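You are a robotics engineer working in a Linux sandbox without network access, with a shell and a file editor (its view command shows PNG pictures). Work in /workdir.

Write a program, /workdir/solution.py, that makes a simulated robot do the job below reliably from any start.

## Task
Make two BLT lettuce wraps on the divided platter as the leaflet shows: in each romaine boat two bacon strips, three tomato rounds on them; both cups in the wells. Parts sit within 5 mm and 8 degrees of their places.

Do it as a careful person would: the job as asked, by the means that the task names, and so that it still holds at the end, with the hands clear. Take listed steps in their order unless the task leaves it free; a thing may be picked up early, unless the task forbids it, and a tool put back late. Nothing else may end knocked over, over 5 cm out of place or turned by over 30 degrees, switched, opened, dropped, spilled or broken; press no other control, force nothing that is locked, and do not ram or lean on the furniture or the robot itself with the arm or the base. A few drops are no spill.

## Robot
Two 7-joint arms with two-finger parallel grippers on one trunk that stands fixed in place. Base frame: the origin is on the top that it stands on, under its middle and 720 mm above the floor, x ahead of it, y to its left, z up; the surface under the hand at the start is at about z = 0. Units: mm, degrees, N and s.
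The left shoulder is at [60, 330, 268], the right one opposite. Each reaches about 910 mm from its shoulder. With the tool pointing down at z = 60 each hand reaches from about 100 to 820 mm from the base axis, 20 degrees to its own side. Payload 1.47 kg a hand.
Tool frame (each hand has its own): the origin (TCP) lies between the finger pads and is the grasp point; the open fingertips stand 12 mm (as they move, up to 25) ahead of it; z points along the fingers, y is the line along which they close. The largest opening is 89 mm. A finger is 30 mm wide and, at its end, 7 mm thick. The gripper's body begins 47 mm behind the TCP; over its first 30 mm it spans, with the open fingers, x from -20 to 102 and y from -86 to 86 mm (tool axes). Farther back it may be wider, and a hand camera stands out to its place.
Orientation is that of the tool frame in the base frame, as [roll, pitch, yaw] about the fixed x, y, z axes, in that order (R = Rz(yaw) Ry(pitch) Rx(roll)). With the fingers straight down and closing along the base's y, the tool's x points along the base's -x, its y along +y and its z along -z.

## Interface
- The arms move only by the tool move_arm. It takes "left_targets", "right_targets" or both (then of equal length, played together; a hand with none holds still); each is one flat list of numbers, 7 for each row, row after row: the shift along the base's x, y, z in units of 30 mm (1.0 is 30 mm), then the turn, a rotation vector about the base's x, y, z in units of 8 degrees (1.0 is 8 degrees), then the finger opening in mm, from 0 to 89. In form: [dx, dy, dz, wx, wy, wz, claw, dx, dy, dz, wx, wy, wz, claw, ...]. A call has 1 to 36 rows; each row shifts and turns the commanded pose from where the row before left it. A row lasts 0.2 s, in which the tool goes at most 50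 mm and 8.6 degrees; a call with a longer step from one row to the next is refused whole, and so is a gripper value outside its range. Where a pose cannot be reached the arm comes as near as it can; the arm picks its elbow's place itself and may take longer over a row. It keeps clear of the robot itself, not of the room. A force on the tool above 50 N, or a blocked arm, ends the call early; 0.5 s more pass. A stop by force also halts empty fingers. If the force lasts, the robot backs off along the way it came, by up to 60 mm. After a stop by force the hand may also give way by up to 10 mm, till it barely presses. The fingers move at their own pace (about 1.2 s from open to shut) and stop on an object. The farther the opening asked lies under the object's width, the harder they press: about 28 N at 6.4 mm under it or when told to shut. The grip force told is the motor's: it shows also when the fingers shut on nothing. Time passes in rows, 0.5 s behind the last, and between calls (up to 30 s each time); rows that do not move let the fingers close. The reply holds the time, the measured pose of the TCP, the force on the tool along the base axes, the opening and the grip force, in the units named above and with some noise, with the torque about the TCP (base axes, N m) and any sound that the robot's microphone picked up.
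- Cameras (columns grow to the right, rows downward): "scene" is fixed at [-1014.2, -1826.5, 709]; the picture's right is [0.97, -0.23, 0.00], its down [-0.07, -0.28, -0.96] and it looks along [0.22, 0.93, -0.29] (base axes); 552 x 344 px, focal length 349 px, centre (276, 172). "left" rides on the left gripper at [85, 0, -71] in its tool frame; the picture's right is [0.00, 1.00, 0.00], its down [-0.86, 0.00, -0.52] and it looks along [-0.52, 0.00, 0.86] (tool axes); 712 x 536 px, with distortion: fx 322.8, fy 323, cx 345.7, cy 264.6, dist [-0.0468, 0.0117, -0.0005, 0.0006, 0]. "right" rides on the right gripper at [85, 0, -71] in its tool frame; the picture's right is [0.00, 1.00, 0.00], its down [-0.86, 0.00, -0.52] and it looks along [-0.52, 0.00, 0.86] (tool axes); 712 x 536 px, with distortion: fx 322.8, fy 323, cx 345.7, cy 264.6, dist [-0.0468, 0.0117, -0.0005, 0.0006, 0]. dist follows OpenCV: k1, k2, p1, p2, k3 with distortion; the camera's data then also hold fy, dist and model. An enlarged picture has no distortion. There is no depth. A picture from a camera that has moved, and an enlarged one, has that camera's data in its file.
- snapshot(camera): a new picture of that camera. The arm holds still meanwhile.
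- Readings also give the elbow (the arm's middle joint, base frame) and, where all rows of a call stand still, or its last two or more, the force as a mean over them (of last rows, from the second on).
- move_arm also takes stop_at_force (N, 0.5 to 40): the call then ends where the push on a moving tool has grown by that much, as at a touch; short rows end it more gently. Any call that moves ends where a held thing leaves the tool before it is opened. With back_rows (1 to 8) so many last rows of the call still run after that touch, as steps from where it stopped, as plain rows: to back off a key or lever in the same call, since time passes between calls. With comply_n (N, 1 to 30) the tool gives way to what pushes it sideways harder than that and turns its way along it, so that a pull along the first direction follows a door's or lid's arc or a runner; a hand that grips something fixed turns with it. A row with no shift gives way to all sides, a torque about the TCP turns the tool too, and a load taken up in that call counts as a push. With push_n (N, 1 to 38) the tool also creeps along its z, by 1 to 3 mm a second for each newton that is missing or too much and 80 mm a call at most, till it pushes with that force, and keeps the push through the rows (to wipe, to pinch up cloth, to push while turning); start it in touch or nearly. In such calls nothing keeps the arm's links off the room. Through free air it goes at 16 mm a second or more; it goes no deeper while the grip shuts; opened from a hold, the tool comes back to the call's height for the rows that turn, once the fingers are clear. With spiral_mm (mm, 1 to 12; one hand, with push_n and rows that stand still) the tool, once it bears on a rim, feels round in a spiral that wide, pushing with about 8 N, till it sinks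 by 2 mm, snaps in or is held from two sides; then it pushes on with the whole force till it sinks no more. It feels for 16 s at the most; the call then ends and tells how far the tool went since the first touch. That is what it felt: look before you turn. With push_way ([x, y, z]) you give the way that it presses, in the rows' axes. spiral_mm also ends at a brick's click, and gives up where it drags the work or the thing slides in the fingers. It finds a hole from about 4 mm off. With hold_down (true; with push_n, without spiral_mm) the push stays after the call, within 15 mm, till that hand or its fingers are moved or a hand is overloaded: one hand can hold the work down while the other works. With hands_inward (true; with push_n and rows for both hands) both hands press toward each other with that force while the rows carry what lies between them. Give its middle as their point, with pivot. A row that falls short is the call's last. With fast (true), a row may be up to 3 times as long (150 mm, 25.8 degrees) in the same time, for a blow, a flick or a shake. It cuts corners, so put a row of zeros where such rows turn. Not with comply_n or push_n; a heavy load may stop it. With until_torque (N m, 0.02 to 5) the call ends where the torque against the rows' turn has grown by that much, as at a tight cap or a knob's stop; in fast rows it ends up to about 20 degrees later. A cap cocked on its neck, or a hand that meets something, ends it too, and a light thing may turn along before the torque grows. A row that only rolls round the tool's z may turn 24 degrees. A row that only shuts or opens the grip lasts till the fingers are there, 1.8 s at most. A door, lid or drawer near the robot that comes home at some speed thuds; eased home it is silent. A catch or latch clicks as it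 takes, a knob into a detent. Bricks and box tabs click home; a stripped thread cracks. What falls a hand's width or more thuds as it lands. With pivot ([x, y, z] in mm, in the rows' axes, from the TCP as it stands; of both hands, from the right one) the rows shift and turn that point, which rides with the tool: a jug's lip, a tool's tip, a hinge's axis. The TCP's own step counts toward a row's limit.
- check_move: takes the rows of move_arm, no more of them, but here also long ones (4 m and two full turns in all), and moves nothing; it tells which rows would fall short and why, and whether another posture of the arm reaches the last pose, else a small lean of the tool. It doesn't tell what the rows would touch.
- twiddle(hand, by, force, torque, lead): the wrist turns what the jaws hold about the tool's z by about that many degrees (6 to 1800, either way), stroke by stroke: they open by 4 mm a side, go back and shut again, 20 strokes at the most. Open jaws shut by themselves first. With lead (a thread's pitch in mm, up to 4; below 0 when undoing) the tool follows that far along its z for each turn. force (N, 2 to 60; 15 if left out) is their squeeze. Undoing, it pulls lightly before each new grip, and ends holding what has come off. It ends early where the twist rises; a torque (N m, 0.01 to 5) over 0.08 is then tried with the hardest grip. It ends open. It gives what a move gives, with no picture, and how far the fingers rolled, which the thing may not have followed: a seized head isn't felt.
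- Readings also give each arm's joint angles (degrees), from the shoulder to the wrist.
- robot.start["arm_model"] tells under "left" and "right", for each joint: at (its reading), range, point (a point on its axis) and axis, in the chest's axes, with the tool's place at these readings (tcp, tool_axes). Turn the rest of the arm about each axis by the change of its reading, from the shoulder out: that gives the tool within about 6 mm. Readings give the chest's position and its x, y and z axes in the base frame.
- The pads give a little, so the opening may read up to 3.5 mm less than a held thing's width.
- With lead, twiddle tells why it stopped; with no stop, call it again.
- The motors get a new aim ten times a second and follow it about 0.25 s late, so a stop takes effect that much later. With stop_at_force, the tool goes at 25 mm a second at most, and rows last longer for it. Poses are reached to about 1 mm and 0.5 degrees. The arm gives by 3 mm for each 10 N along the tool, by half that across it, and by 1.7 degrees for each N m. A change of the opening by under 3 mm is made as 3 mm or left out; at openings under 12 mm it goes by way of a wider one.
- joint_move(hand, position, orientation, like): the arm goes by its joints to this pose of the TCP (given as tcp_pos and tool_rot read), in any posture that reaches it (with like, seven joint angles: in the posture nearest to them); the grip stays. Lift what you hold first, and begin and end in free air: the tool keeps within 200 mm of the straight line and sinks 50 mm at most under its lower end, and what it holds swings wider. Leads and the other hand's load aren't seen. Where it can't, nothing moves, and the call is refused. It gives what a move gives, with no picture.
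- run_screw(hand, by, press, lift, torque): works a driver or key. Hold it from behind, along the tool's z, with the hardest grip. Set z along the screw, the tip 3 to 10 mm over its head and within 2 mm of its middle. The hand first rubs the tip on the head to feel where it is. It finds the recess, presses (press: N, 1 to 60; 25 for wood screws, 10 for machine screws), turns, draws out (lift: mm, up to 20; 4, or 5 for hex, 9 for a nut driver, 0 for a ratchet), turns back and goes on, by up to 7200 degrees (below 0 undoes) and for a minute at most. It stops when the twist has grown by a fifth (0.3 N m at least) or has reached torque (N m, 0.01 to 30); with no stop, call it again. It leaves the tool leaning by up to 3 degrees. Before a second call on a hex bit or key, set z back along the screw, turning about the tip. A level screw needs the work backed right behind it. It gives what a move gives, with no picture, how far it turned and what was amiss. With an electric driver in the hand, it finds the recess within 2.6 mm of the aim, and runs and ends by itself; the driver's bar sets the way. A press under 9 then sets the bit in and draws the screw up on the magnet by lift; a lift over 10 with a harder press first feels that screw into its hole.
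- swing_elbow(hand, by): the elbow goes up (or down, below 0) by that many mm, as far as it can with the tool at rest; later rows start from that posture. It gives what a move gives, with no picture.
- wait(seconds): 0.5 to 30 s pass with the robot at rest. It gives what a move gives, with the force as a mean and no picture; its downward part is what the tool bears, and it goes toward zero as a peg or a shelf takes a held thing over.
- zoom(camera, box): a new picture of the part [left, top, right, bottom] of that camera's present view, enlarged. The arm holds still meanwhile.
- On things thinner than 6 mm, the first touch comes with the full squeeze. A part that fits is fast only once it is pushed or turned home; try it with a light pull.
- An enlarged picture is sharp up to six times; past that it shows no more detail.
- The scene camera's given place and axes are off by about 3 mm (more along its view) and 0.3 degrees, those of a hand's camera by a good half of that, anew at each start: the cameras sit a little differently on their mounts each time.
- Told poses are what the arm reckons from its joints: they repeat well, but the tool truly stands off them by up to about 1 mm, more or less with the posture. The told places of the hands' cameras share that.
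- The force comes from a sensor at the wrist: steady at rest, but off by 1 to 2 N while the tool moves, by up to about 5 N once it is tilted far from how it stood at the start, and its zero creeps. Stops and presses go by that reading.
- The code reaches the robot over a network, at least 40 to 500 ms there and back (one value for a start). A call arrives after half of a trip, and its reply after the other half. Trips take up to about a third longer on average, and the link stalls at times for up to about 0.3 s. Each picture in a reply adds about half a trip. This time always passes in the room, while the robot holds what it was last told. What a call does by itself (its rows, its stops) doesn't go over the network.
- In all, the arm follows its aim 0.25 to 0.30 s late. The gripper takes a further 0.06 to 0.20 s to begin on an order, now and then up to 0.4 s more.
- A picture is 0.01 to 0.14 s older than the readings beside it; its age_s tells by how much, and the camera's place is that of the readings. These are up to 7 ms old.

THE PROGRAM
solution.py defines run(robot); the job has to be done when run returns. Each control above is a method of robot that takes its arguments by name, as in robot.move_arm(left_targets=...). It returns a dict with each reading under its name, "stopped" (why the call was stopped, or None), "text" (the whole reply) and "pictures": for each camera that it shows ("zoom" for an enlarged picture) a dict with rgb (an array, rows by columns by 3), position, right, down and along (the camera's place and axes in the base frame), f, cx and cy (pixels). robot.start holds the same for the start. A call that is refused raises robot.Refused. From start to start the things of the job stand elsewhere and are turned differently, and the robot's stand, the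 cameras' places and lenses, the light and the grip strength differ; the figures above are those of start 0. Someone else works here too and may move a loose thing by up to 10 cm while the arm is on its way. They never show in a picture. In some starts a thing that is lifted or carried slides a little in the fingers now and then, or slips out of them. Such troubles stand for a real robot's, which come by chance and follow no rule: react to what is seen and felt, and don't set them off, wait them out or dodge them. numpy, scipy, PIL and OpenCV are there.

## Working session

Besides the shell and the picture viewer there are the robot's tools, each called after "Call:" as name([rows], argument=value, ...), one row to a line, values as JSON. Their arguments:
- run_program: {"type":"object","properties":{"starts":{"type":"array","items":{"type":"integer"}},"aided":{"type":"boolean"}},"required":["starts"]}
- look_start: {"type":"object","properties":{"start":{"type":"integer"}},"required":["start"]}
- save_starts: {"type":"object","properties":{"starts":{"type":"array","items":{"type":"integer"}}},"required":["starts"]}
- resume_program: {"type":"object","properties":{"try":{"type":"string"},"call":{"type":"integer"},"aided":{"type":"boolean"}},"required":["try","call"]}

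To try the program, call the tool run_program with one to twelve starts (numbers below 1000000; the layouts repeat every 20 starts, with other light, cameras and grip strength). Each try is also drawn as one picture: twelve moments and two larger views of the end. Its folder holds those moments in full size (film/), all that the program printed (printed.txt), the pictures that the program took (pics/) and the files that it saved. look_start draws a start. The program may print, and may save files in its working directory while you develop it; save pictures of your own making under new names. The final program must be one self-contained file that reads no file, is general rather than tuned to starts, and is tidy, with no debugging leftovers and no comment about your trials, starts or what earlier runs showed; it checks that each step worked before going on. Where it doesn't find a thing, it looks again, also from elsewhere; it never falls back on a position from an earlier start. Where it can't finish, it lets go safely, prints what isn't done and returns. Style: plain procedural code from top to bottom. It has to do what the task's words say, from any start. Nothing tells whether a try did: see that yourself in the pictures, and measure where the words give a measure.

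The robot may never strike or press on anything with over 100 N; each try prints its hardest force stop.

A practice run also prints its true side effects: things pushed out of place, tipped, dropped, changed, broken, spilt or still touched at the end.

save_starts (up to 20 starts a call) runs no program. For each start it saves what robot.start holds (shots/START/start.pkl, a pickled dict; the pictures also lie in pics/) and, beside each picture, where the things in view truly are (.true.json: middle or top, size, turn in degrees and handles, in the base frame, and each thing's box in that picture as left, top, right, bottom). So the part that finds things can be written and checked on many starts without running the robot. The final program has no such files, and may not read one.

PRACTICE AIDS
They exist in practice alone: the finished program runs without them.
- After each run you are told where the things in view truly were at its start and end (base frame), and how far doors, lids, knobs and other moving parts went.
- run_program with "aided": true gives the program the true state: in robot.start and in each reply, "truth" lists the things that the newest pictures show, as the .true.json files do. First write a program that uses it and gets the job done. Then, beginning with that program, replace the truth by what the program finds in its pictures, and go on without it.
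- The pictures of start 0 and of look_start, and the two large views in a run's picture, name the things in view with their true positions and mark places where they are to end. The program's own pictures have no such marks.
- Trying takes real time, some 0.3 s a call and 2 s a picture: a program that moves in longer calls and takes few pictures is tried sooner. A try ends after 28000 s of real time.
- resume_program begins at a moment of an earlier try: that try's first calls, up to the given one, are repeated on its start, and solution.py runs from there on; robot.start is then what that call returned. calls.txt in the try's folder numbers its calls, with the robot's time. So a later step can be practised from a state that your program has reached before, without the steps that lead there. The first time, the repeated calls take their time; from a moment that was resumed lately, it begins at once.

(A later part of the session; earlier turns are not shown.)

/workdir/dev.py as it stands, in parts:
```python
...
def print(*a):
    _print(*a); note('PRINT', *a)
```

```bash
cd /workdir; python3 - <<'E'
import re,collections
R=collections.defaultdict(list)
for s in (26,27,32,46,52):
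    key=None
    for l in open(f'runs/020_start{s}/log.txt'):
        w=l.split()
        if w[0] in('bacon','tomato'):
            key=tuple(w[:3]); it=[re.match(r'([\d.]+)s:([\d.]+)/([\d.]+)(!?),([\d.]+)/([\d.]+)',x).groups() for x in w[3:]]
            R[key].append([s,' '.join('%s%s>%s/%s'%(a[0],'!' if a[3] else '*' if float(a[2])>5.5 or abs(float(a[1])-float(a[4]))>1 else '',a[4],a[5]) for a in it),''])
        elif key and w[0] in('held','SETBACK'): R[key][-1][2]+=' '.join(w)
for k in R:
    print(k)
    for r in R[k]: print('  ',*r)
E
```

```text
('bacon', '36', '25.5')
   26 1.2>26.4/3.4 1.2>26.9/2.8 1.0>26.9/2.8 1.2>26.9/2.3 1.2>26.9/3.0 1.2>26.9/2.4 1.1>26.9/2.8 1.0>26.9/3.1 1.2>26.9/2.8 1.0>26.9/3.0 1.2>26.9/2.8 held [ 0.2 1. -0.1] 0 26.9/3.0
   27 2.2>26.4/2.8 1.4>26.4/3.0 1.4>26.4/2.6 1.2>26.4/2.0 1.4>26.4/2.3 1.4>26.4/2.4 1.4>26.4/2.7 1.2>26.4/2.8 1.3>26.4/2.1 1.4>26.4/2.4 1.4>26.4/2.3 held [0.8 0.3 0. ] 0 26.4/2.2
   32 1.9>26.5/3.7 1.5>26.5/3.0 1.6>26.5/2.5 1.4>26.5/2.5 1.4>26.5/2.7 1.4>26.5/2.3 1.3>26.5/2.6 1.5>26.5/2.5 1.5>26.5/2.9 1.3>26.5/2.4 1.4>26.5/3.0 held [0.8 0. 0.5] 0 26.5/2.9
   46 2.4!>25.2/0.1 1.0>25.2/0.1 1.2>25.2/0.0 1.1>25.2/0.1 1.1>25.2/0.1 1.1>25.2/0.1 1.3>25.2/0.0 1.0>25.2/0.0 1.0>25.2/0.1 1.2>25.2/0.1 1.2>25.2/0.1 held [ 1.3 0.7 -50.3] 0 25.2/0.0
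   52 1.1>26.9/2.3 1.3>26.9/2.7 1.4>26.9/2.9 1.3>26.9/2.3 1.4>26.9/2.5 1.4>26.9/2.5 1.3>26.9/3.0 1.3>26.9/3.1 1.3>26.9/3.3 1.3>26.9/2.9 1.2>26.9/2.8 held [-0.4 0.6 0.1] 0 26.9/3.4
('bacon', '30', '25.5')
   26 1.0>26.9/2.7 1.0>26.9/2.8 1.1>26.9/2.4 1.4>26.9/2.7 1.4>26.9/3.0 1.0>26.9/2.9 1.3>26.9/2.5 1.3>26.9/3.0 1.0>26.9/2.8 1.1>26.9/2.9 1.0>26.9/2.8 held [-1.3 0.2 0.2] 0 26.9/2.4
   27 1.2>26.9/2.7 1.6>26.9/2.7 1.1>26.9/2.4 1.2>26.9/2.0 1.2>26.9/2.9 1.2>26.9/2.0 1.2>26.9/2.9 1.2>26.9/2.2 1.0>26.9/2.0 1.2>26.9/2.2 1.0>26.9/2.3 held [ 0.9 0.7 -0.1] 0 26.9/2.5
   32 1.3>26.8/3.2 1.6>26.8/2.7 1.7>26.8/2.6 1.6>26.8/2.2 1.8>26.8/2.7 1.6>26.8/3.4 1.7>26.8/3.2 1.6>26.8/2.4 1.3>26.8/2.4 1.3>26.8/2.9 1.6>26.8/2.3 held [0.2 0.1 0.1] 0 26.8/2.4
   46 1.1>26.4/3.9 1.0>26.8/3.0 1.4>26.8/3.0 1.3>26.8/2.5 1.4>26.8/2.2 0.8>26.8/2.4 1.4>26.8/3.1 1.4>26.8/3.0 1.1>26.8/2.6 1.0>26.8/2.6 0.8>26.8/2.1 held [1.1 0.4 0.3] 0 26.8/3.2
   52 1.1>26.9/2.6 1.1>26.9/2.9 1.1>26.9/2.7 1.5>26.9/2.7 1.1>26.9/3.3 1.1>26.9/2.9 1.1>26.9/2.6 1.1>26.9/3.3 1.1>26.9/3.1 1.1>26.9/2.6 1.1>26.9/2.8 held [0.4 0.6 0.5] 0 26.9/2.7
('bacon', '31', '25.0')
   26 1.0>26.4/4.5 1.1*>25.9/4.3 1.2>25.9/3.0 1.0>25.9/2.3 1.0>25.9/2.7 1.0>25.9/2.3 1.0>25.9/2.7 1.1>25.9/2.5 1.2>25.9/2.7 1.2>25.9/2.3 1.2>25.9/3.5 held [ 0.1 0.6 -0.1] 0 25.9/3.1
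   27 1.2>26.4/4.3 1.3*>26.4/5.3 1.2*>26.4/6.2 1.7*>26.4/6.3 1.4*>26.4/5.4 1.6*>26.4/5.6 1.7*>26.4/5.4 1.2>26.4/5.9 1.2*>26.4/5.8 1.2*>26.4/5.1 1.6*>26.4/5.6 held [1.2 0.9 0.3] 0 26.4/5.8
   32 1.3>26.5/5.1 1.9>26.0/5.4 1.3>26.0/3.1 1.4>26.5/2.8 1.3>26.5/2.6 1.3>26.5/2.7 1.6>26.5/3.1 1.5>26.5/2.3 1.4>26.5/2.9 1.3>26.5/2.7 1.3>26.5/2.6 held [-0.3 -0.6 -0.1] 0 26.5/3.3
   46 1.1>26.4/4.4 1.3>26.8/3.2 1.5>26.0/3.3 1.0>26.0/3.0 1.0>26.0/2.7 1.3>26.0/2.6 1.0>26.0/2.4 1.3>26.0/2.8 1.0>26.0/2.6 1.0>26.0/2.4 1.1>26.0/2.5 held [ 1.4 0.8 -0.1] 0 26.0/2.5
   52 1.1>26.4/5.2 1.1>26.4/3.6 1.2>26.9/2.8 1.3>26.4/5.0 1.1>26.4/3.5 1.4>26.9/2.6 1.4>26.4/5.1 1.1>26.4/3.2 1.1>26.9/2.8 1.4>26.4/4.6 1.1>26.4/3.4 held [-0.3 0. 0. ] 0 26.4/2.9
('bacon', '30', '26.2')
   26 1.3>26.9/1.7 1.3>26.9/0.8 1.4>26.9/2.0 1.4>26.9/0.7 1.3>26.9/2.2 1.3>26.9/2.3 1.3>26.9/0.8 1.4>26.9/1.7 1.4>26.9/0.8 1.4>26.9/1.8 1.3>26.9/0.9 held [ 0.6 0.5 -0.2] 0 26.9/0.5
   27 1.5>26.9/1.8 1.6>26.9/1.8 1.0>26.9/1.0 1.5>26.9/2.4 1.5>26.9/2.3 1.5>26.9/0.8 1.5>26.9/1.8 1.5>26.9/1.5 1.5>26.9/0.8 1.5>26.9/1.8 1.5>26.9/2.5 held [ 0.7 -0.2 0.2] 0 26.9/2.2
   32 1.8>26.8/1.4 1.8>26.8/2.1 1.8>26.8/0.6 1.6>26.8/2.0 1.6>26.8/2.8 1.6>26.8/0.9 1.7>26.8/2.8 1.6>26.8/0.5 1.7>26.8/2.2 1.6>26.8/1.0 1.7>26.8/2.0 held [ 0.2 0.2 -0.2] 0 26.8/2.2
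   46 1.4>26.8/2.0 0.8>26.8/0.8 0.8>26.8/1.5 1.4>26.8/2.5 1.4>26.8/1.1 1.4>26.8/1.6 1.4>26.8/0.5 1.3>26.8/1.5 1.4>26.8/0.6 1.4>26.8/1.8 1.4>26.8/3.1 held [0. 1. 0.3] 0 26.8/2.7
   52 1.1>26.9/0.9 1.4>26.9/2.8 0.9>26.9/0.7 1.5>26.9/1.5 0.9>26.9/0.6 1.4>26.9/2.1 1.4>26.9/1.0 1.5>26.9/1.7 1.5>26.9/2.7 1.4>26.9/0.7 1.5>26.9/1.9 held [0.2 0. 0.1] 0 26.9/1.3
('tomato', '41.5', '38')
   26 1.3>38.4/1.0 2.1!>38.1/1.2 1.3>38.4/1.0 1.3*>38.1/1.3 1.4>38.4/1.3 1.3*>38.4/0.9 1.3>38.1/0.6 1.3*>38.7/0.7 0.8>38.4/0.9 1.6>38.4/0.5 1.6!>38.1/0.2 SETBACK stopped in row 1 (right hand): the held thing left the tool
   27 1.5>37.6/0.1 1.5>37.6/0.1 1.5>37.6/0.0 1.5>37.6/0.1 1.5>37.6/0.1 1.5>37.6/0.0 1.4>37.6/0.1 1.5>37.6/0.1 1.5>37.6/0.0 1.5>37.6/0.1 1.5>37.6/0.0 held [ -2. -54.5 -49.8] 0 37.6/0.0
   32 1.6>38.0/1.3 1.1>38.5/0.5 1.6*>38.0/1.2 1.8>38.8/0.7 1.6>38.0/1.2 1.7>38.5/1.2 1.6*>38.0/1.6 1.6>38.5/1.1 1.7>38.5/1.2 1.6>38.0/0.7 1.6>38.5/1.0 held [ 1.7 -1. 0. ] 0 38.0/0.4
   46 1.3>38.0/0.9 0.8>38.4/1.2 1.4*>38.0/0.6 1.4>38.4/0.4 1.4>38.4/0.8 1.3>38.0/0.9 1.4>38.4/1.2 1.8!>38.4/0.7 1.5>38.8/1.1 1.4>38.0/1.2 1.4>38.4/1.2 held [0.8 0.5 0. ] 0 38.4/1.2
   52 1.5>38.1/0.9 1.5>38.4/1.1 1.5*>38.8/0.9 1.4>38.1/0.8 1.5>38.4/0.6 1.7!>38.1/0.7 1.4>38.4/1.1 1.5>38.4/0.7 0.9>38.1/0.9 1.4>38.1/0.9 1.5>38.4/0.7 held [0.6 0. 0.1] 0 38.4/0.8
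('tomato', '41.5', '36.6')
   26 1.6>36.8/1.0 1.0>37.1/0.9 1.2>36.5/1.5 1.0>36.8/0.9 1.0*>36.8/1.5 2.0>37.1/1.4 1.1>36.8/2.3 1.5>37.1/1.3 1.6*>37.6/2.3 1.0>36.8/1.3 1.6>37.1/1.7 held [-0.4 0.5 -0.1] 0 36.8/0.9
   27 1.2>37.1/0.7 1.1>36.5/1.5 1.2>36.8/0.6 1.8!>36.8/1.5 1.2*>45.6/0.9 1.8>36.8/0.7 1.3>37.6/5.6 1.2>36.8/1.4 1.2>38.1/0.5 1.4>36.0/1.5 1.5>36.0/1.0 held [ 0.1 0.1 -0.4] 0 36.0/1.4
   32 1.3>36.8/1.8 1.3*>36.5/1.0 1.3>36.8/0.6 2.3!>37.5/0.7 1.3>36.8/1.0 1.2>34.8/1.6 2.1!>36.5/0.6 1.4>36.8/0.5 1.2>37.2/0.8 1.3>36.8/1.0 1.6>36.8/1.0 held [-0.4 -1.3 -0.1] 0 36.8/0.8
   46 1.0>36.9/1.8 1.1*>35.2/14.1 1.0>37.2/1.2 1.5>37.2/0.8 1.8>36.9/1.0 1.7*>36.9/0.3 1.0*>45.2/0.8 1.3>36.9/1.8 1.0*>40.0/0.1 1.0>37.2/1.1 1.1*>36.9/1.1 held [ 0. -0.6 -0.1] 0 36.9/1.0SETBACK stopped in row 6 (right hand): the held thing left the tool
   52 1.1>36.7/0.6 1.2>36.7/1.0 1.1>36.7/1.2 1.8!>36.4/1.3 1.1>36.7/1.0 1.1*>39.6/0.9 1.1>36.7/0.9 1.1>37.2/0.5 1.1>36.7/1.0 1.1>37.2/1.4 1.1>36.7/1.2 held [ 0.8 -0.2 0.4] 0 36.4/0.8
('tomato', '41', '37.6')
   26 0.8*>37.6/1.5 1.4>37.6/1.2 1.7!>37.6/0.8 1.7!>38.1/0.9 1.5*>38.4/0.8 0.8>37.6/0.7 2.2>38.1/1.1 1.4*>38.4/0.8 1.3>37.6/1.6 1.3>36.0/1.4 1.3*>37.6/1.2 SETBACK stopped in row 1 (right hand): the held thing left the tool
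   27 1.5>37.6/0.5 1.5>37.6/0.4 1.5>36.8/1.4 1.5>36.8/0.9 1.7!>37.6/0.5 1.5>38.1/0.9 1.7!>37.6/0.4 1.5>38.1/0.6 1.7!>37.6/0.9 1.5>38.1/0.3 1.5>38.1/0.5 SETBACK stopped in row 1 (right hand): the held thing left the tool
   32 1.1>36.8/1.6 1.6>36.8/1.3 1.7*>38.0/0.5 1.6>36.5/1.1 1.6>37.5/1.2 1.6>38.0/0.4 1.1*>37.5/0.9 1.7>37.5/0.8 1.6>37.5/0.8 1.6>38.0/0.7 1.6>36.5/1.2 held [0.4 0. 0.1] 0 36.5/1.2
   46 1.4>38.0/0.9 1.4*>38.0/1.0 1.4*>38.0/1.3 1.3>38.0/0.4 1.4>37.6/1.4 1.4>38.0/1.0 1.8!>37.6/0.6 1.4>38.0/1.0 1.4*>38.4/0.6 1.4>37.6/0.5 1.3>38.0/1.4 held [0.9 0.9 0. ] 0 38.0/0.5
   52 1.5>38.1/0.3 1.5>38.1/1.4 1.5>38.1/1.2 1.5>38.1/0.9 1.5*>38.1/0.4 1.4*>38.1/0.1 1.4*>38.1/0.3 1.7!>38.1/0.3 1.4*>37.6/0.9 1.5>38.1/0.8 0.9*>38.1/1.1 held [ 0.1 -0.2 -0.4] 0 37.6/0.6
('tomato', '43', '38')
   26 1.0>38.1/0.6 1.0>38.1/0.6 1.9!>38.1/0.5 1.0*>38.4/0.4 1.7!>38.4/0.9 1.1*>38.7/0.3 1.0>38.1/1.0 1.1>38.1/0.5 1.1>38.4/0.5 1.1*>38.7/0.0 1.0>38.1/1.0 held [-0.3 0.2 0.2] 0 38.1/0.4
   27 1.1*>38.4/0.3 1.4>38.1/1.2 1.2>38.1/1.1 1.4*>40.8/0.9 1.4>36.8/1.1 1.3>38.1/0.8 1.2*>38.7/2.9 1.2>38.4/0.3 1.2*>39.2/0.2 1.2*>38.7/0.4 1.1>38.1/1.0 held [-0.1 0.1 0. ] 0 38.1/0.1
   46 1.2>38.4/0.7 1.6!>38.4/0.5 1.7!>38.4/0.9 1.0>38.4/0.9 1.0*>38.4/0.9 1.4>38.8/0.2 1.1>38.0/1.2 1.1>38.4/1.1 1.3>38.4/0.7 1.2>38.0/0.8 1.0>38.0/0.7 held [-1. 0. -0.3] 0 38.0/0.9
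('tomato', '42', '38.5')
   26 1.4>39.2/0.7 1.3>38.4/1.2 1.3>38.7/1.3 1.3>38.7/0.5 1.4>39.2/0.1 1.3>38.4/1.3 1.4>38.7/1.0 1.5>39.2/0.8 1.4>38.4/1.2 1.3>38.7/1.0 1.3>39.2/0.8 held [-0.3 0.1 -0.2] 0 39.2/1.1
   46 1.4>38.4/1.3 1.4>38.8/0.4 1.3>38.8/0.5 1.4>39.2/0.2 1.4>38.4/1.0 1.4>38.4/0.5 1.3>38.8/0.9 1.4>39.2/0.4 1.3>38.8/1.1 1.4>39.2/0.8 1.4>38.4/0.1 held [ 0.4 -0.4 -0.3] 0 38.4/0.5
```

```bash
cd /workdir
grep -v "  seen" runs/019_start27/log.txt | grep -e "placed tom" -e "held tom" -e "PRINT" | cut -c1-170 | tail -42; grep "placed" runs/019_start52/log.txt | cut -c1-150;  grep -A12 "PICK pickle" runs/019_start52/log.txt | cut -c1-150
```

```text
 275.3 #52 PRINT tomato: stopped in row 4 (right hand): the held thing left the tool; trying again
 298.3 #55 PRINT tomato: stopped in row 4 (right hand): the held thing left the tool; trying again
 326.3 #58 PRINT tomato: the fingers have no proper hold on the tomato; trying again
 341.7 #61 PRINT tomato: a finger met the tomato or its neighbour; trying again
 361.5 #65 held tomato [-0.2 -0.0 21.4] [-0.2 -0.0] 0.93 2.50 | err [0.6 -0.8 -0.1] t0
 367.1 #66 held tomato [-0.5 -0.0 21.5] [-0.4 0.3] 0.82 2.10 | err [0.5 -0.3 -0.5] t1
 369.0 #67 held tomato [-0.7 0.2 21.5] [-1.6 -0.2] 0.80 1.40 | err [0.4 -0.7 -0.4] t0
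 379.1 #68 placed tomato [-1.2 -1.0 0.0] 0.20 2.22 1.00 | err [-0.2 -0.9 0.0] t0 TRUE [-1.0 -1.0 0.0] y-11
 397.6 #71 PRINT tomato: stopped in row 4 (right hand): the held thing left the tool; trying again
 418.7 #75 held tomato [0.2 0.4 21.6] [-0.7 -0.4] 0.93 2.00 | err [0.5 -0.5 -0.3] t0
 424.6 #76 held tomato [-0.2 0.3 21.3] [-0.8 -0.4] 0.88 2.30 | err [0.4 -1.2 -0.7] t1
 426.4 #77 held tomato [-0.4 0.3 23.0] [-2.3 -0.7] 0.83 1.90 | err [-0.2 -0.9 -1.7] t0
 436.4 #78 placed tomato [-1.8 -1.3 0.0] 0.03 1.09 0.86 | err [1.3 -1.2 -0.0] t0 TRUE [-3.0 -1.0 0.0] y-60
 455.1 #82 held tomato [0.9 -0.1 21.6] [-0.1 -0.2] 0.88 2.80 | err [-0.2 -0.5 -0.2] t0
 461.5 #83 held tomato [0.9 -0.1 22.4] [1.0 -0.9] 0.57 3.30 | err [0.3 0.1 -1.1] t0
 463.5 #84 held tomato [0.6 -0.1 21.8] [-1.1 0.3] 0.35 2.50 | err [-0.1 -0.3 -0.1] t0
 463.5 #84 PRINT tomato: the tomato isn't between the fingers; trying again
 488.2 #87 PRINT tomato: stopped in row 4 (right hand): the held thing left the tool; trying again
 516.9 #90 PRINT tomato: the fingers have no proper hold on the tomato; trying again
 539.5 #94 held tomato [-0.6 0.2 21.1] [0.4 0.1] 0.82 1.60 | err [0.1 -0.7 -0.4] t0
 544.8 #95 held tomato [-0.9 0.2 19.5] [-1.1 -1.5] 0.46 1.90 | err [1.1 -0.7 0.9] t0
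 546.6 #96 held tomato [-1.3 0.3 18.4] [4.4 4.6] 0.47 1.80 | err [0.6 -1.1 2.1] t0
 556.5 #97 placed tomato [-4.3 -1.1 0.0] 0.01 1.10 0.65 | err [-4.2 0.2 0.0] t0 TRUE [0.0 -2.0 0.0] y-150
 556.5 #97 PRINT tomato: the tomato doesn't sit in its place; trying again
 585.3 #101 PRINT tomato: stopped in row 4 (right hand): the held thing left the tool; trying again
 619.0 #105 held tomato [1.0 0.6 20.7] [-0.5 0.9] 0.85 2.00 | err [1.2 -0.6 -0.0] t0
 655.6 #109 held tomato [0.4 0.3 21.5] [-0.0 0.0] 0.85 1.80 | err [0.1 -0.6 -0.2] t0
 661.8 #110 held tomato [0.3 0.2 20.6] [4.8 -0.8] 0.32 1.60 | err [1.1 -1.2 0.2] t0
 661.8 #110 PRINT tomato: the tomato isn't between the fingers; trying again
 699.4 #115 held tomato [-0.6 0.8 21.7] [0.6 -0.4] 0.90 2.00 | err [0.7 -1.4 -0.2] t0
 711.6 #115 PRINT not done: tomato (44, 96, 10)
  72.1 #14 placed boat [0.8 -0.4 0.0] -0.50 1.05 0.86 | err [-0.2 -0.3 0.0] t0 TRUE [1.0 -1.0 0.0] y-91
 116.6 #23 placed boat [-1.3 -0.8 -0.0] -1.36 1.77 0.85 | err [-0.7 -0.7 -0.0] t0 TRUE [-1.0 -1.0 0.0] y-91
 152.4 #30 placed bacon [-0.2 1.6 0.0] -0.66 0.56 0.97 | err [-0.7 -0.2 0.0] t0 TRUE [0.0 2.0 0.0] y-91
 186.1 #37 placed bacon [-0.8 -1.6 -0.0] -0.29 2.64 1.00 | err [-0.1 -0.4 -0.0] t0 TRUE [-1.0 -1.0 0.0] y90
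 220.3 #44 placed bacon [1.3 1.2 -0.1] 0.53 1.94 1.00 | err [-0.3 0.4 -0.1] t0 TRUE [2.0 1.0 0.0] y-90
 253.5 #51 placed bacon [0.6 -0.9 -0.0] 0.15 3.48 1.00 | err [0.1 0.3 -0.0] t0 TRUE [1.0 -1.0 0.0] y-90
 287.5 #58 placed tomato [-1.2 -0.8 0.0] 0.09 1.86 0.94 | err [-0.6 -0.6 0.0] t0 TRUE [-1.0 0.0 0.0] y-108
 347.2 #68 placed tomato [-2.3 -1.0 0.0] 0.06 1.07 0.93 | err [0.3 -0.0 0.0] t0 TRUE [-3.0 -1.0 0.0] y12
 382.5 #75 placed tomato [-0.9 -1.9 0.0] 0.02 1.17 0.76 | err [-1.3 0.5 0.1] t0 TRUE [0.0 -2.0 0.0] y-101
 452.5 #85 placed tomato [0.3 -0.4 0.0] 0.00 0.10 0.88 | err [-0.3 -0.2 0.0] t0 TRUE [1.0 0.0 0.0] y168
 487.1 #92 placed tomato [0.3 0.2 0.0] -0.13 1.77 0.97 | err [0.8 0.2 -0.0] t0 TRUE [0.0 0.0 0.0] y-132
 567.8 #103 placed tomato [0.8 -1.1 0.0] 0.04 1.62 0.86 | err [-0.7 0.3 0.0] t0 TRUE [2.0 -1.0 0.0] y-134
 603.2 #110 placed pickle [0.0 -0.1 0.0] -0.01 0.85 0.99 | err [0.8 -0.9 -0.4] t0 TRUE [-1.0 0.0 0.5] y-140
 677.6 #121 placed sauce [-0.4 -1.0 0.0] -0.01 1.04 0.90 | err [-0.7 -1.0 -0.5] t0 TRUE [0.0 -1.0 0.5] y-118
 573.3 #104 PICK pickle [246.3 171.5 22.2] h0 t0 230
 576.2 #105 measured pickle [247.9 172.2 25.0] h0 t1 1.00 | err [-0.1 -0.8 -0.0] t0
 578.7 #106 measured pickle [248.1 172.4 25.2] h0 t1 1.00 | err [0.1 -0.6 0.2] t0
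 584.8 #106 grip pickle 54 54.70 1.50
 587.8 #106 grip pickle 53.20 54.70 16.40
 587.8 #107 held pickle [0.0 0.2 24.7] [0.5 -0.2] 1.00 16.40 | err [0.7 -0.7 0.2] t0
 592.3 #108 held pickle [0.3 0.6 24.7] [1.3 -0.2] 0.98 17.30 | err [0.6 -0.7 0.3] t0
 592.3 #108 follow 0.84 0.74 [0.7 0.1 0.0]
 594.3 #109 held pickle [0.6 0.5 24.8] [0.9 -0.2] 1.00 17.40 | err [0.7 -0.8 0.2] t1
 597.9 #109 down True [0.3 -0.4 0.6] [-0.7 0.0 0.2] [70 23 -21 121 14 38 40]
 603.2 #110 follow 1.00 0.63 [0.5 -0.0 -0.0]
 603.2 #110 placed pickle [0.0 -0.1 0.0] -0.01 0.85 0.99 | err [0.8 -0.9 -0.4] t0 TRUE [-1.0 0.0 0.5] y-140
 606.1 #111   seen sauce [246.6 297.2 23.2] h-0 t1 1.00 False
```

```bash
cd /workdir; ls; cat build.sh; cat dev.py; wc -l vis.py act.py; cat vis.py
```

```text
__pycache__
act.py
allt.py
base.py
build.sh
data.py
data2.py
dev.py
ev.py
ex1.py
ex2.py
ex3.py
ex4.py
ex5.py
ex6.py
ex7.py
ex8.py
exg.py
ik.py
learn.py
mkcal.py
mont.py
pics
rect.py
runs
shots
solution.py
start0
summ.py
t.py
v
vis.py
#!/bin/bash
cd /workdir
if [ "$1" = final ]; then cat vis.py act.py | grep -v '#dev$' > solution.py; else cat vis.py act.py dev.py $1 > solution.py; fi
python3 -m py_compile solution.py && wc -l solution.py


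import pickle as _pk, time as _tm
_D = dict(n=0, truth=[], all={})
_NAME = {'boat': 'romaine boat', 'bacon': 'crisp bacon strip', 'tomato': 'roma tomato round', 'pickle': 'pickle cup', 'sauce': 'special sauce cup', 'platter': 'divided platter'}
def _f(a):
    if isinstance(a, tuple) and len(a) == 2 and np.shape(a[1]) == (3, 3):
        return '%s h%.0f t%.0f' % (_f(a[0]), heading_of(a[1]), tilt_of(a[1]))
    if isinstance(a, (np.ndarray, list)):
        return '[' + ' '.join(('%.1f' if len(a) != 7 else '%.0f') % x for x in a) + ']'
    return '%.2f' % a if isinstance(a, (float, np.floating)) else str(a)
def note(*args, off=None, true_place=None):
    s = '%6.1f #%d ' % (ROBOT['reply']['t'], _D['n']) + ' '.join(_f(a) for a in args)
    T = [t for t in _D['truth'] if off and t['name'] == _NAME[off[0]]]
    if T:
        t = min(T, key=lambda t: np.linalg.norm(off[1][0] - t['centre']))
        s += ' | err %s t%d' % (_f(off[1][0] - t['centre']), t['tilt'])
        P = [p for p in _D['truth'] if p['name'] == 'divided platter']
        if true_place and P:
            s += ' TRUE %s y%.0f' % (_f(relative(level(P[0]['centre'], P[0]['yaw'] + 90), level(t['centre']))[0] - true_place), t['yaw'])
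    open('log.txt', 'a').write(s + '\n')
def keep(o, hand):
    _D['n'] += 1; _D['truth'] = o.get('truth', [])
    p = dict(o['pictures'][hand]); p['rgb'] = cv2.imencode('.png', p['rgb'])[1]
    _pk.dump(dict(pic=p, hand=hand, tool=tool(hand), w=reading(hand, 'gripper_width'), truth=_D['truth'], mount=MOUNT[hand], cast=CAST[hand], platter=PLATTER.get(hand)), open('k%03d.pkl' % _D['n'], 'wb'))
def final():
    note('END cpu %.0f' % _tm.process_time())
_print = print
def print(*a):
    _print(*a); note('PRINT', *a)
  351 vis.py
  607 act.py
  958 total
"""Two BLT lettuce wraps on the divided platter, as the leaflet shows.

Each hand camera is first calibrated on the empty platter. Then boats, bacon,
tomatoes and cups go to their places in turn: find the part by its colour, fit
its outline, grip it gently, measure it in the hand, set it down, measure it again.

Lengths are in mm, angles in degrees, forces in N. A pose is a pair (position,
rotation matrix). A part's own x runs along its length, a boat's from stem to tip.
"""
import cv2
import numpy as np
from scipy.optimize import least_squares
from scipy.spatial.transform import Rotation


# ---------------------------------------------------------------- geometry

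def turn(vector):
    return Rotation.from_rotvec(np.radians(vector)).as_matrix()


def turn_of(rot):
    return np.degrees(Rotation.from_matrix(rot).as_rotvec())


def wrap(angle):
    return (angle + 180) % 360 - 180


def heading_of(rot):
    return np.degrees(np.arctan2(rot[1, 0] - rot[0, 1], rot[0, 0] + rot[1, 1]))


def tilt_of(rot):
    return np.degrees(np.arccos(min(1.0, abs(rot[2, 2]))))


def level(position, heading=0.0):
    return np.array(position, float), turn([0, 0, heading])


def compose(outer, inner):
    return outer[0] + outer[1] @ inner[0], outer[1] @ inner[1]


def relative(frame, pose):
    return frame[1].T @ (pose[0] - frame[0]), frame[1].T @ pose[1]


def shifted(pose, change):
    return pose[0] + change[:3], turn(change[3:6]) @ pose[1]


def raised(pose, by):
    return pose[0] + [0, 0, by], pose[1]


def carried(pose, points):
    return np.asarray(points, float) @ pose[1].T + pose[0]


def ring(radius, z, count=40):
    angle = np.linspace(0, 2 * np.pi, count, endpoint=False)
    return np.c_[radius * np.cos(angle), radius * np.sin(angle), np.full(count, float(z))]


def slab(length, width, corner, heights):
    arc = ring(corner, 0, 24) @ turn([0, 0, 7.5]).T
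    arc[:, :2] += np.sign(arc[:, :2]) * [length / 2 - corner, width / 2 - corner]
    return np.vstack([arc + [0, 0, z] for z in heights])


# ---------------------------------------------------------------- the things

BOAT_SIDE = np.array([(-97.5, 10.3, -3), (-55, 37, 6), (-30, 41.5, 9.5), (0, 43.8, 11.5), (30, 44.3, 11),
                      (55, 42.8, 11), (70, 39.2, 10.5), (85, 25.7, 9), (98, 9.7, 4),
                      (-96, 10, -13), (-50, 24, -13), (0, 28, -13), (50, 26, -13), (75, 12, -13)])

# Points whose hull gives the edge that the cameras see best; for the cups that is the rim.
SHAPE = {
    "platter": slab(226, 294, 15, [6]),
    "boat": np.vstack([BOAT_SIDE, BOAT_SIDE * [1, -1, 1]]),
    "bacon": slab(106.5, 25.4, 7, [-1.3, 1]),
    "tomato": np.vstack([ring(19, -4), ring(19.9, 0.8), ring(19.3, 4)]),
    "pickle": ring(24, 16.4),
    "sauce": np.vstack([ring(27.6, 16), ring(27.6, 12.6)]),
}
# How ragged that edge is (mm), and how far outside it the colour seems to end (pixels).
RAGGED = {"platter": 0.4, "boat": 1.0, "bacon": 0.6, "tomato": 0.35, "pickle": 0.35, "sauce": 0.35}
HALO = {"platter": 1.4, "boat": -0.3, "bacon": 0.4, "tomato": 0.1, "pickle": -0.3, "sauce": -0.5}
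# For the search: colour map, usual height of the middle, headings to try, the bands
# inside and outside the outline that are compared, and the least contrast between them.
TEMPLATE = {
    "platter": ("platter", 7, range(-88, 90, 4), (2, 8), (2, 8), 0.2),
    "boat": ("boat", 21, range(0, 180, 9), (4, 22), (3, 10), 0.4),
    "bacon": ("meat", 15, range(0, 180, 9), (2, 14), (2, 6), 0.35),
    "tomato": ("flesh", 12, [0], (3, 20), (2, 6), 0.3),
    "pickle": ("olive", 22, [0], (7, 24), (0, 6), 0.3),
    "sauce": ("sauce", 23, [0], (0, 5), (-26, -10), 0.3),
}


# ---------------------------------------------------------------- cameras

MOUNT = {"left": np.zeros(6), "right": np.zeros(6)}  # true mount less the told one
CAST = {"left": np.zeros(3), "right": np.zeros(3)}   # colour cast, as log ratios
CELL = 2.0                                           # mm per cell of a plan view


def tip_ahead(opening):
    """How far the fingertips stand ahead of the TCP."""
    return np.sqrt(55 ** 2 - (opening / 2 - 8.985) ** 2) - 30.04


def in_camera(view, points):
    mount = MOUNT[view["hand"]]
    return ((points - view["camera"][0]) @ view["camera"][1] - mount[:3]) @ turn(mount[3:])


def project(view, points):
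    q = in_camera(view, points)
    x, y = np.clip(q[:, :2] / np.maximum(q[:, 2:], 5), -1.8, 1.8).T
    k1, k2, p1, p2, k3 = view["dist"]
    r2 = x * x + y * y
    gain = 1 + r2 * (k1 + r2 * (k2 + r2 * k3))
    u = x * gain + 2 * p1 * x * y + p2 * (r2 + 2 * x * x)
    v = y * gain + 2 * p2 * x * y + p1 * (r2 + 2 * y * y)
    return np.c_[view["f"] * u + view["cx"], view["fy"] * v + view["cy"]] - 0.5


def blank_out(image, view, points):
    cv2.fillConvexPoly(image, cv2.convexHull(np.round(project(view, points)).astype(np.int32)), 0)


def make_view(picture, hand, tool_pose, opening):
    """A picture with its camera, and the mask of what the gripper doesn't hide."""
    axes = np.array([picture[name] for name in ("right", "down", "along")], float).T
    view = dict(picture, hand=hand, camera=(np.array(picture["position"], float), axes), maps={})
    view["log"] = np.log(cv2.GaussianBlur(picture["rgb"].astype(np.float32), (0, 0), 0.8) + 6)
    free = np.ones(picture["rgb"].shape[:2], np.uint8)
    tip, half = tip_ahead(opening), opening / 2
    finger = [(half - 0.5, tip + 0.5), (half + 9, tip + 0.5), (half + 15, tip - 38), (half - 0.5, tip - 45)]
    link = [(half - 0.5, tip - 38), (half + 14, tip - 41), (half + 27, tip - 56), (8, -75), (66, -75)]
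    for side in (-1, 1):
        for part in (finger, link):
            blank_out(free, view, carried(tool_pose, [(x, side * y, z) for x in (-16, 16) for y, z in part]))
    free[-48:] = 0
    view["free"] = cv2.erode(free, np.ones((5, 5), np.uint8), borderValue=0).astype(np.float32)
    return view


def without(view, things):
    """The view with what these things, pairs of kind and pose, hide taken out of sight."""
    free = view["free"].copy()
    for kind, pose in things:
        body = SHAPE[kind] + 4 * np.sign(SHAPE[kind]) * [1, 1, 0]
        blank_out(free, view, carried(pose, np.vstack([body, body * [0.8, 0.8, -1]])))
    return dict(view, free=free)


def sample(image, uv):
    uv = uv.astype(np.float32)
    return cv2.remap(image, uv[..., 0], uv[..., 1], cv2.INTER_LINEAR)


def ramp(value, low, high):
    return np.clip((value - low) / (high - low), 0, 1)


def colour_map(view, name):
    """A picture that is high where the colour is that of the named thing."""
    if name not in view["maps"]:
        r, g, b = np.moveaxis(view["log"] - CAST[view["hand"]].astype(np.float32), 2, 0)
        red = r - g - np.maximum(g - b, 0) / 2
        if name == "platter":
            image = 1.5 * ramp(b - r, -0.9, 0.3)
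        elif name == "boat":
            image = ramp(np.minimum(g - r + (g - b) / 2, 4 * (g - r)), 0.25, 1.1)
        elif name == "bacon":
            image = ramp(red, 0.0, 0.45)
        elif name == "meat":
            image = ramp(r - g - abs(g - b - 0.05), 0.1, 0.3) * ramp(r - b, 1.0, 0.75)
        elif name == "tomato":
            image = 1.3 * ramp(red, 0.0, 0.8)
        elif name == "flesh":
            image = ramp(np.minimum(r - b, 1.4 * (r - g)), 0.5, 0.85)
        elif name == "pickle":
            image = -b / 1.5
        elif name == "olive":
            image = ramp(g - b, 0.35, 0.55) * ramp(abs(r - g), 0.25, 0.12)
        elif name == "sauce":
            image = -(r + g + b) / 4
        elif name == "green":
            image = g - r
        else:  # wood
            image = ramp(r - g, 0.04, 0.08)
        view["maps"][name] = image.astype(np.float32)
    return view["maps"][name]


def plan_view(view, height):
    """A grid on a level plane under the camera, its pixels, and where it is in good sight."""
    camera = view["camera"][0]
    reach = 1.3 * (camera[2] - height)
    xs = np.arange(max(60, camera[0] - reach), camera[0] + reach / 2, CELL)
    ys = np.arange(camera[1] - reach, camera[1] + reach, CELL)
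    grid = np.stack(np.meshgrid(xs, ys, indexing="ij"), -1)
    uv = project(view, np.c_[grid.reshape(-1, 2), np.full(grid.size // 2, height)]).reshape(grid.shape)
    steep = np.linalg.norm(grid - camera[:2], axis=2) < reach
    return grid, uv, (sample(view["free"], uv) * steep).astype(np.float32)


def depth_inside(kind, heading, margin=16):
    """A plan of the thing: for each cell, how deep it lies inside the outline."""
    half = int((np.linalg.norm(SHAPE[kind][:, :2], axis=1).max() + margin) / CELL)
    corners = (SHAPE[kind] @ turn([0, 0, heading]).T)[:, 1::-1] / CELL + half
    body = np.zeros((2 * half + 1, 2 * half + 1), np.uint8)
    cv2.fillConvexPoly(body, cv2.convexHull(np.round(corners * 16).astype(np.int32)), 1, shift=4)
    return CELL * (cv2.distanceTransform(body, cv2.DIST_L2, 5) - cv2.distanceTransform(1 - body, cv2.DIST_L2, 5))


def mean_under(image, mask):
    kernel = (mask / mask.sum()).astype(np.float32)
    return cv2.filter2D(image.astype(np.float32), -1, kernel, borderType=cv2.BORDER_CONSTANT)


def clutter_plan(view, height):
    """A plan that is 0 on bare, plain surfaces and 1 on things, edges and what is out of sight."""
    grid, uv, free = plan_view(view, height)
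    slopes = np.gradient(cv2.GaussianBlur(sample(view["log"], uv), (0, 0), 0.7), CELL, axis=(0, 1))
    clutter = ramp(np.hypot(*slopes).max(axis=2), 0.025, 0.06)
    for name in ("boat", "meat", "flesh", "olive"):
        clutter = np.maximum(clutter, ramp(sample(colour_map(view, name), uv), 0.3, 0.7))
    return grid, uv, np.maximum(clutter, 1 - free).astype(np.float32)


# ---------------------------------------------------------------- finding and measuring

def stem_first(view, pose):
    """Turns a boat's rough pose round if its pale stem lies at the wrong end."""
    points = np.array([(x, y, -10) for x in range(45, 85, 4) for y in (-8, -5, 5, 8)])
    green = []
    for end in (1, -1):
        uv = project(view, carried(pose, points * [end, 1, 1]))[None]
        values = sample(colour_map(view, "green"), uv)[sample(view["free"], uv) > 0.9]
        green.append(np.median(values) if len(values) > 8 else 0.18)
    if green[0] < green[1]:
        pose = pose[0], turn([0, 0, 180]) @ pose[1]
    return compose(pose, level([-5, 0, 0]))


def search(kind, view, ignored=()):
    """Rough poses of the things of that kind in one picture, best first."""
    name, height, headings, inner, outer, least = TEMPLATE[kind]
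    colour = colour_map(view, name).copy()
    for pose in ignored:
        blank_out(colour, view, carried(pose, SHAPE[kind] * [1.05, 1.12, 1]))
    grid, uv, free = plan_view(view, height + SHAPE[kind][:, 2].max())
    image = sample(colour, uv) * free
    best, best_heading = np.zeros(free.shape), np.zeros(free.shape)
    for heading in headings:
        depth = depth_inside(kind, heading)
        if kind == "boat":
            depth = (depth + depth[::-1, ::-1]) / 2
        means = []
        for band in ((depth > inner[0]) & (depth <= inner[1]), (-depth > outer[0]) & (-depth <= outer[1])):
            share = mean_under(free, band)
            means.append(np.where(share > 0.6, mean_under(image, band) / np.maximum(share, 0.6), np.nan))
        contrast = np.nan_to_num(means[0] - means[1])
        best_heading[contrast > best] = heading
        best = np.maximum(best, contrast)
    found = []
    while best.max() > least and len(found) < 14:
        cell = np.unravel_index(best.argmax(), best.shape)
        pose = level([*grid[cell], height], best_heading[cell])
        found.append(stem_first(view, pose) if kind == "boat" else pose)
        local = (grid - grid[cell]) @ pose[1][:2, :2]
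        best[np.all(abs(local) < 1.7 * SHAPE[kind][:, :2].max(axis=0), axis=2)] = 0
    return found


def outline(view, kind, pose, count):
    """Points along a thing's outline, in its own frame, and the outward directions in the picture."""
    q = in_camera(view, carried(pose, SHAPE[kind]))
    flat = (q[:, :2] / np.maximum(q[:, 2:], 5)).astype(np.float32)
    corners = SHAPE[kind][cv2.convexHull(flat, returnPoints=False)[:, 0]]
    corners = np.vstack([corners, corners[:1]])
    run = np.r_[0, np.cumsum(np.linalg.norm(np.diff(corners[:, :2], axis=0), axis=1) + 1e-3)]
    at = (np.arange(count) + 0.5) * run[-1] / count
    before, points, after = [np.column_stack([np.interp((at + d) % run[-1], run, c) for c in corners.T])
                             for d in (-1.5, 0, 1.5)]
    along = project(view, carried(pose, after)) - project(view, carried(pose, before))
    return points, along[:, ::-1] * [1, -1] / (np.linalg.norm(along, axis=1, keepdims=True) + 1e-6)


def find_edges(view, kind, pose, reach):
    """Looks up to `reach` mm to both sides of the outline for where the thing's colour ends."""
    points, outward = outline(view, kind, pose, 120 if kind in ("platter", "boat", "bacon") else 72)
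    scale = view["f"] / np.maximum(in_camera(view, carried(pose, points))[:, 2], 50)
    uv = project(view, carried(pose, points))
    span = np.maximum(reach * scale, 2.5)[:, None]
    steps = np.arange(-int(2 * span.max()) - 5, int(2 * span.max()) + 6) / 2
    where = uv[:, None] + outward[:, None] * steps[None, :, None]
    profile, free = sample(colour_map(view, kind), where), sample(view["free"], where) > 0.99
    steps, free = steps[3:-3], free[:, :-6] & free[:, 6:]
    drop = free * (profile[:, :-6] + profile[:, 1:-5] - profile[:, 5:-1] - profile[:, 6:]) / 2
    peak = (drop >= np.roll(drop, 1, 1)) & (drop >= np.roll(drop, -1, 1)) & (abs(steps) < span)
    peak &= np.roll(free, 1, 1) & np.roll(free, -1, 1)
    best = np.argmax(drop * peak * (1 - 0.5 * (steps / span) ** 2), axis=1).clip(1, len(steps) - 2)
    rows = np.arange(len(points))
    before, top, after = drop[rows, best - 1], drop[rows, best], drop[rows, best + 1]
    offset = steps[best] + 0.25 * ((before - after) / np.minimum(before - 2 * top + after, -1e-4)).clip(-1, 1)
    weight = ramp(top, 0.05, 0.2) * peak[rows, best]
    seen = free[:, len(steps) // 2]
    return dict(view=view, points=points[seen], outward=outward[seen], scale=scale[seen],
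                uv=(uv + outward * offset[:, None])[seen], weight=weight[seen])


def misses(all_edges, pose, halo):
    """How far, in mm, the edges found lie outside the outline."""
    return np.concatenate([
        (np.sum((e["uv"] - project(e["view"], carried(pose, e["points"]))) * e["outward"], axis=1) - halo) / e["scale"]
        for e in all_edges])


def fit(kind, pose, views, doubt, reaches=(8, 4, 2.5, 2), with_mount=False):
    """Refines a pose by the thing's outline; `doubt` is how far each of its six numbers may be off.

    With `with_mount` the camera's mount is fitted too. Returns the pose and the
    share of the outline in sight that met an edge.
    """
    doubt = np.r_[doubt, 1.2, [2, 2, 2, 0.2, 0.2, 0.2] if with_mount else []]
    change = np.zeros(len(doubt))
    for reach in reaches:
        edges = [find_edges(view, kind, shifted(pose, change), reach) for view in views]
        weight = np.concatenate([e["weight"] for e in edges])
        if len(weight) < 15:
            return pose, 0.0

        def off(change):
            if with_mount:
                MOUNT[views[0]["hand"]] = change[7:]
            return misses(edges, shifted(pose, change), HALO[kind] + change[6])

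        def errors(change):
            scaled = off(change) / max(RAGGED[kind], reach / 5)
            return np.r_[np.sign(scaled) * np.sqrt(np.log1p(scaled ** 2)) * weight / 2, change / doubt]

        change = least_squares(errors, change, x_scale=doubt, max_nfev=8).x
        good = (abs(off(change)) < 2 * RAGGED[kind] + 0.3) & (weight > 0.3)
    return shifted(pose, change), float(good.mean())
```

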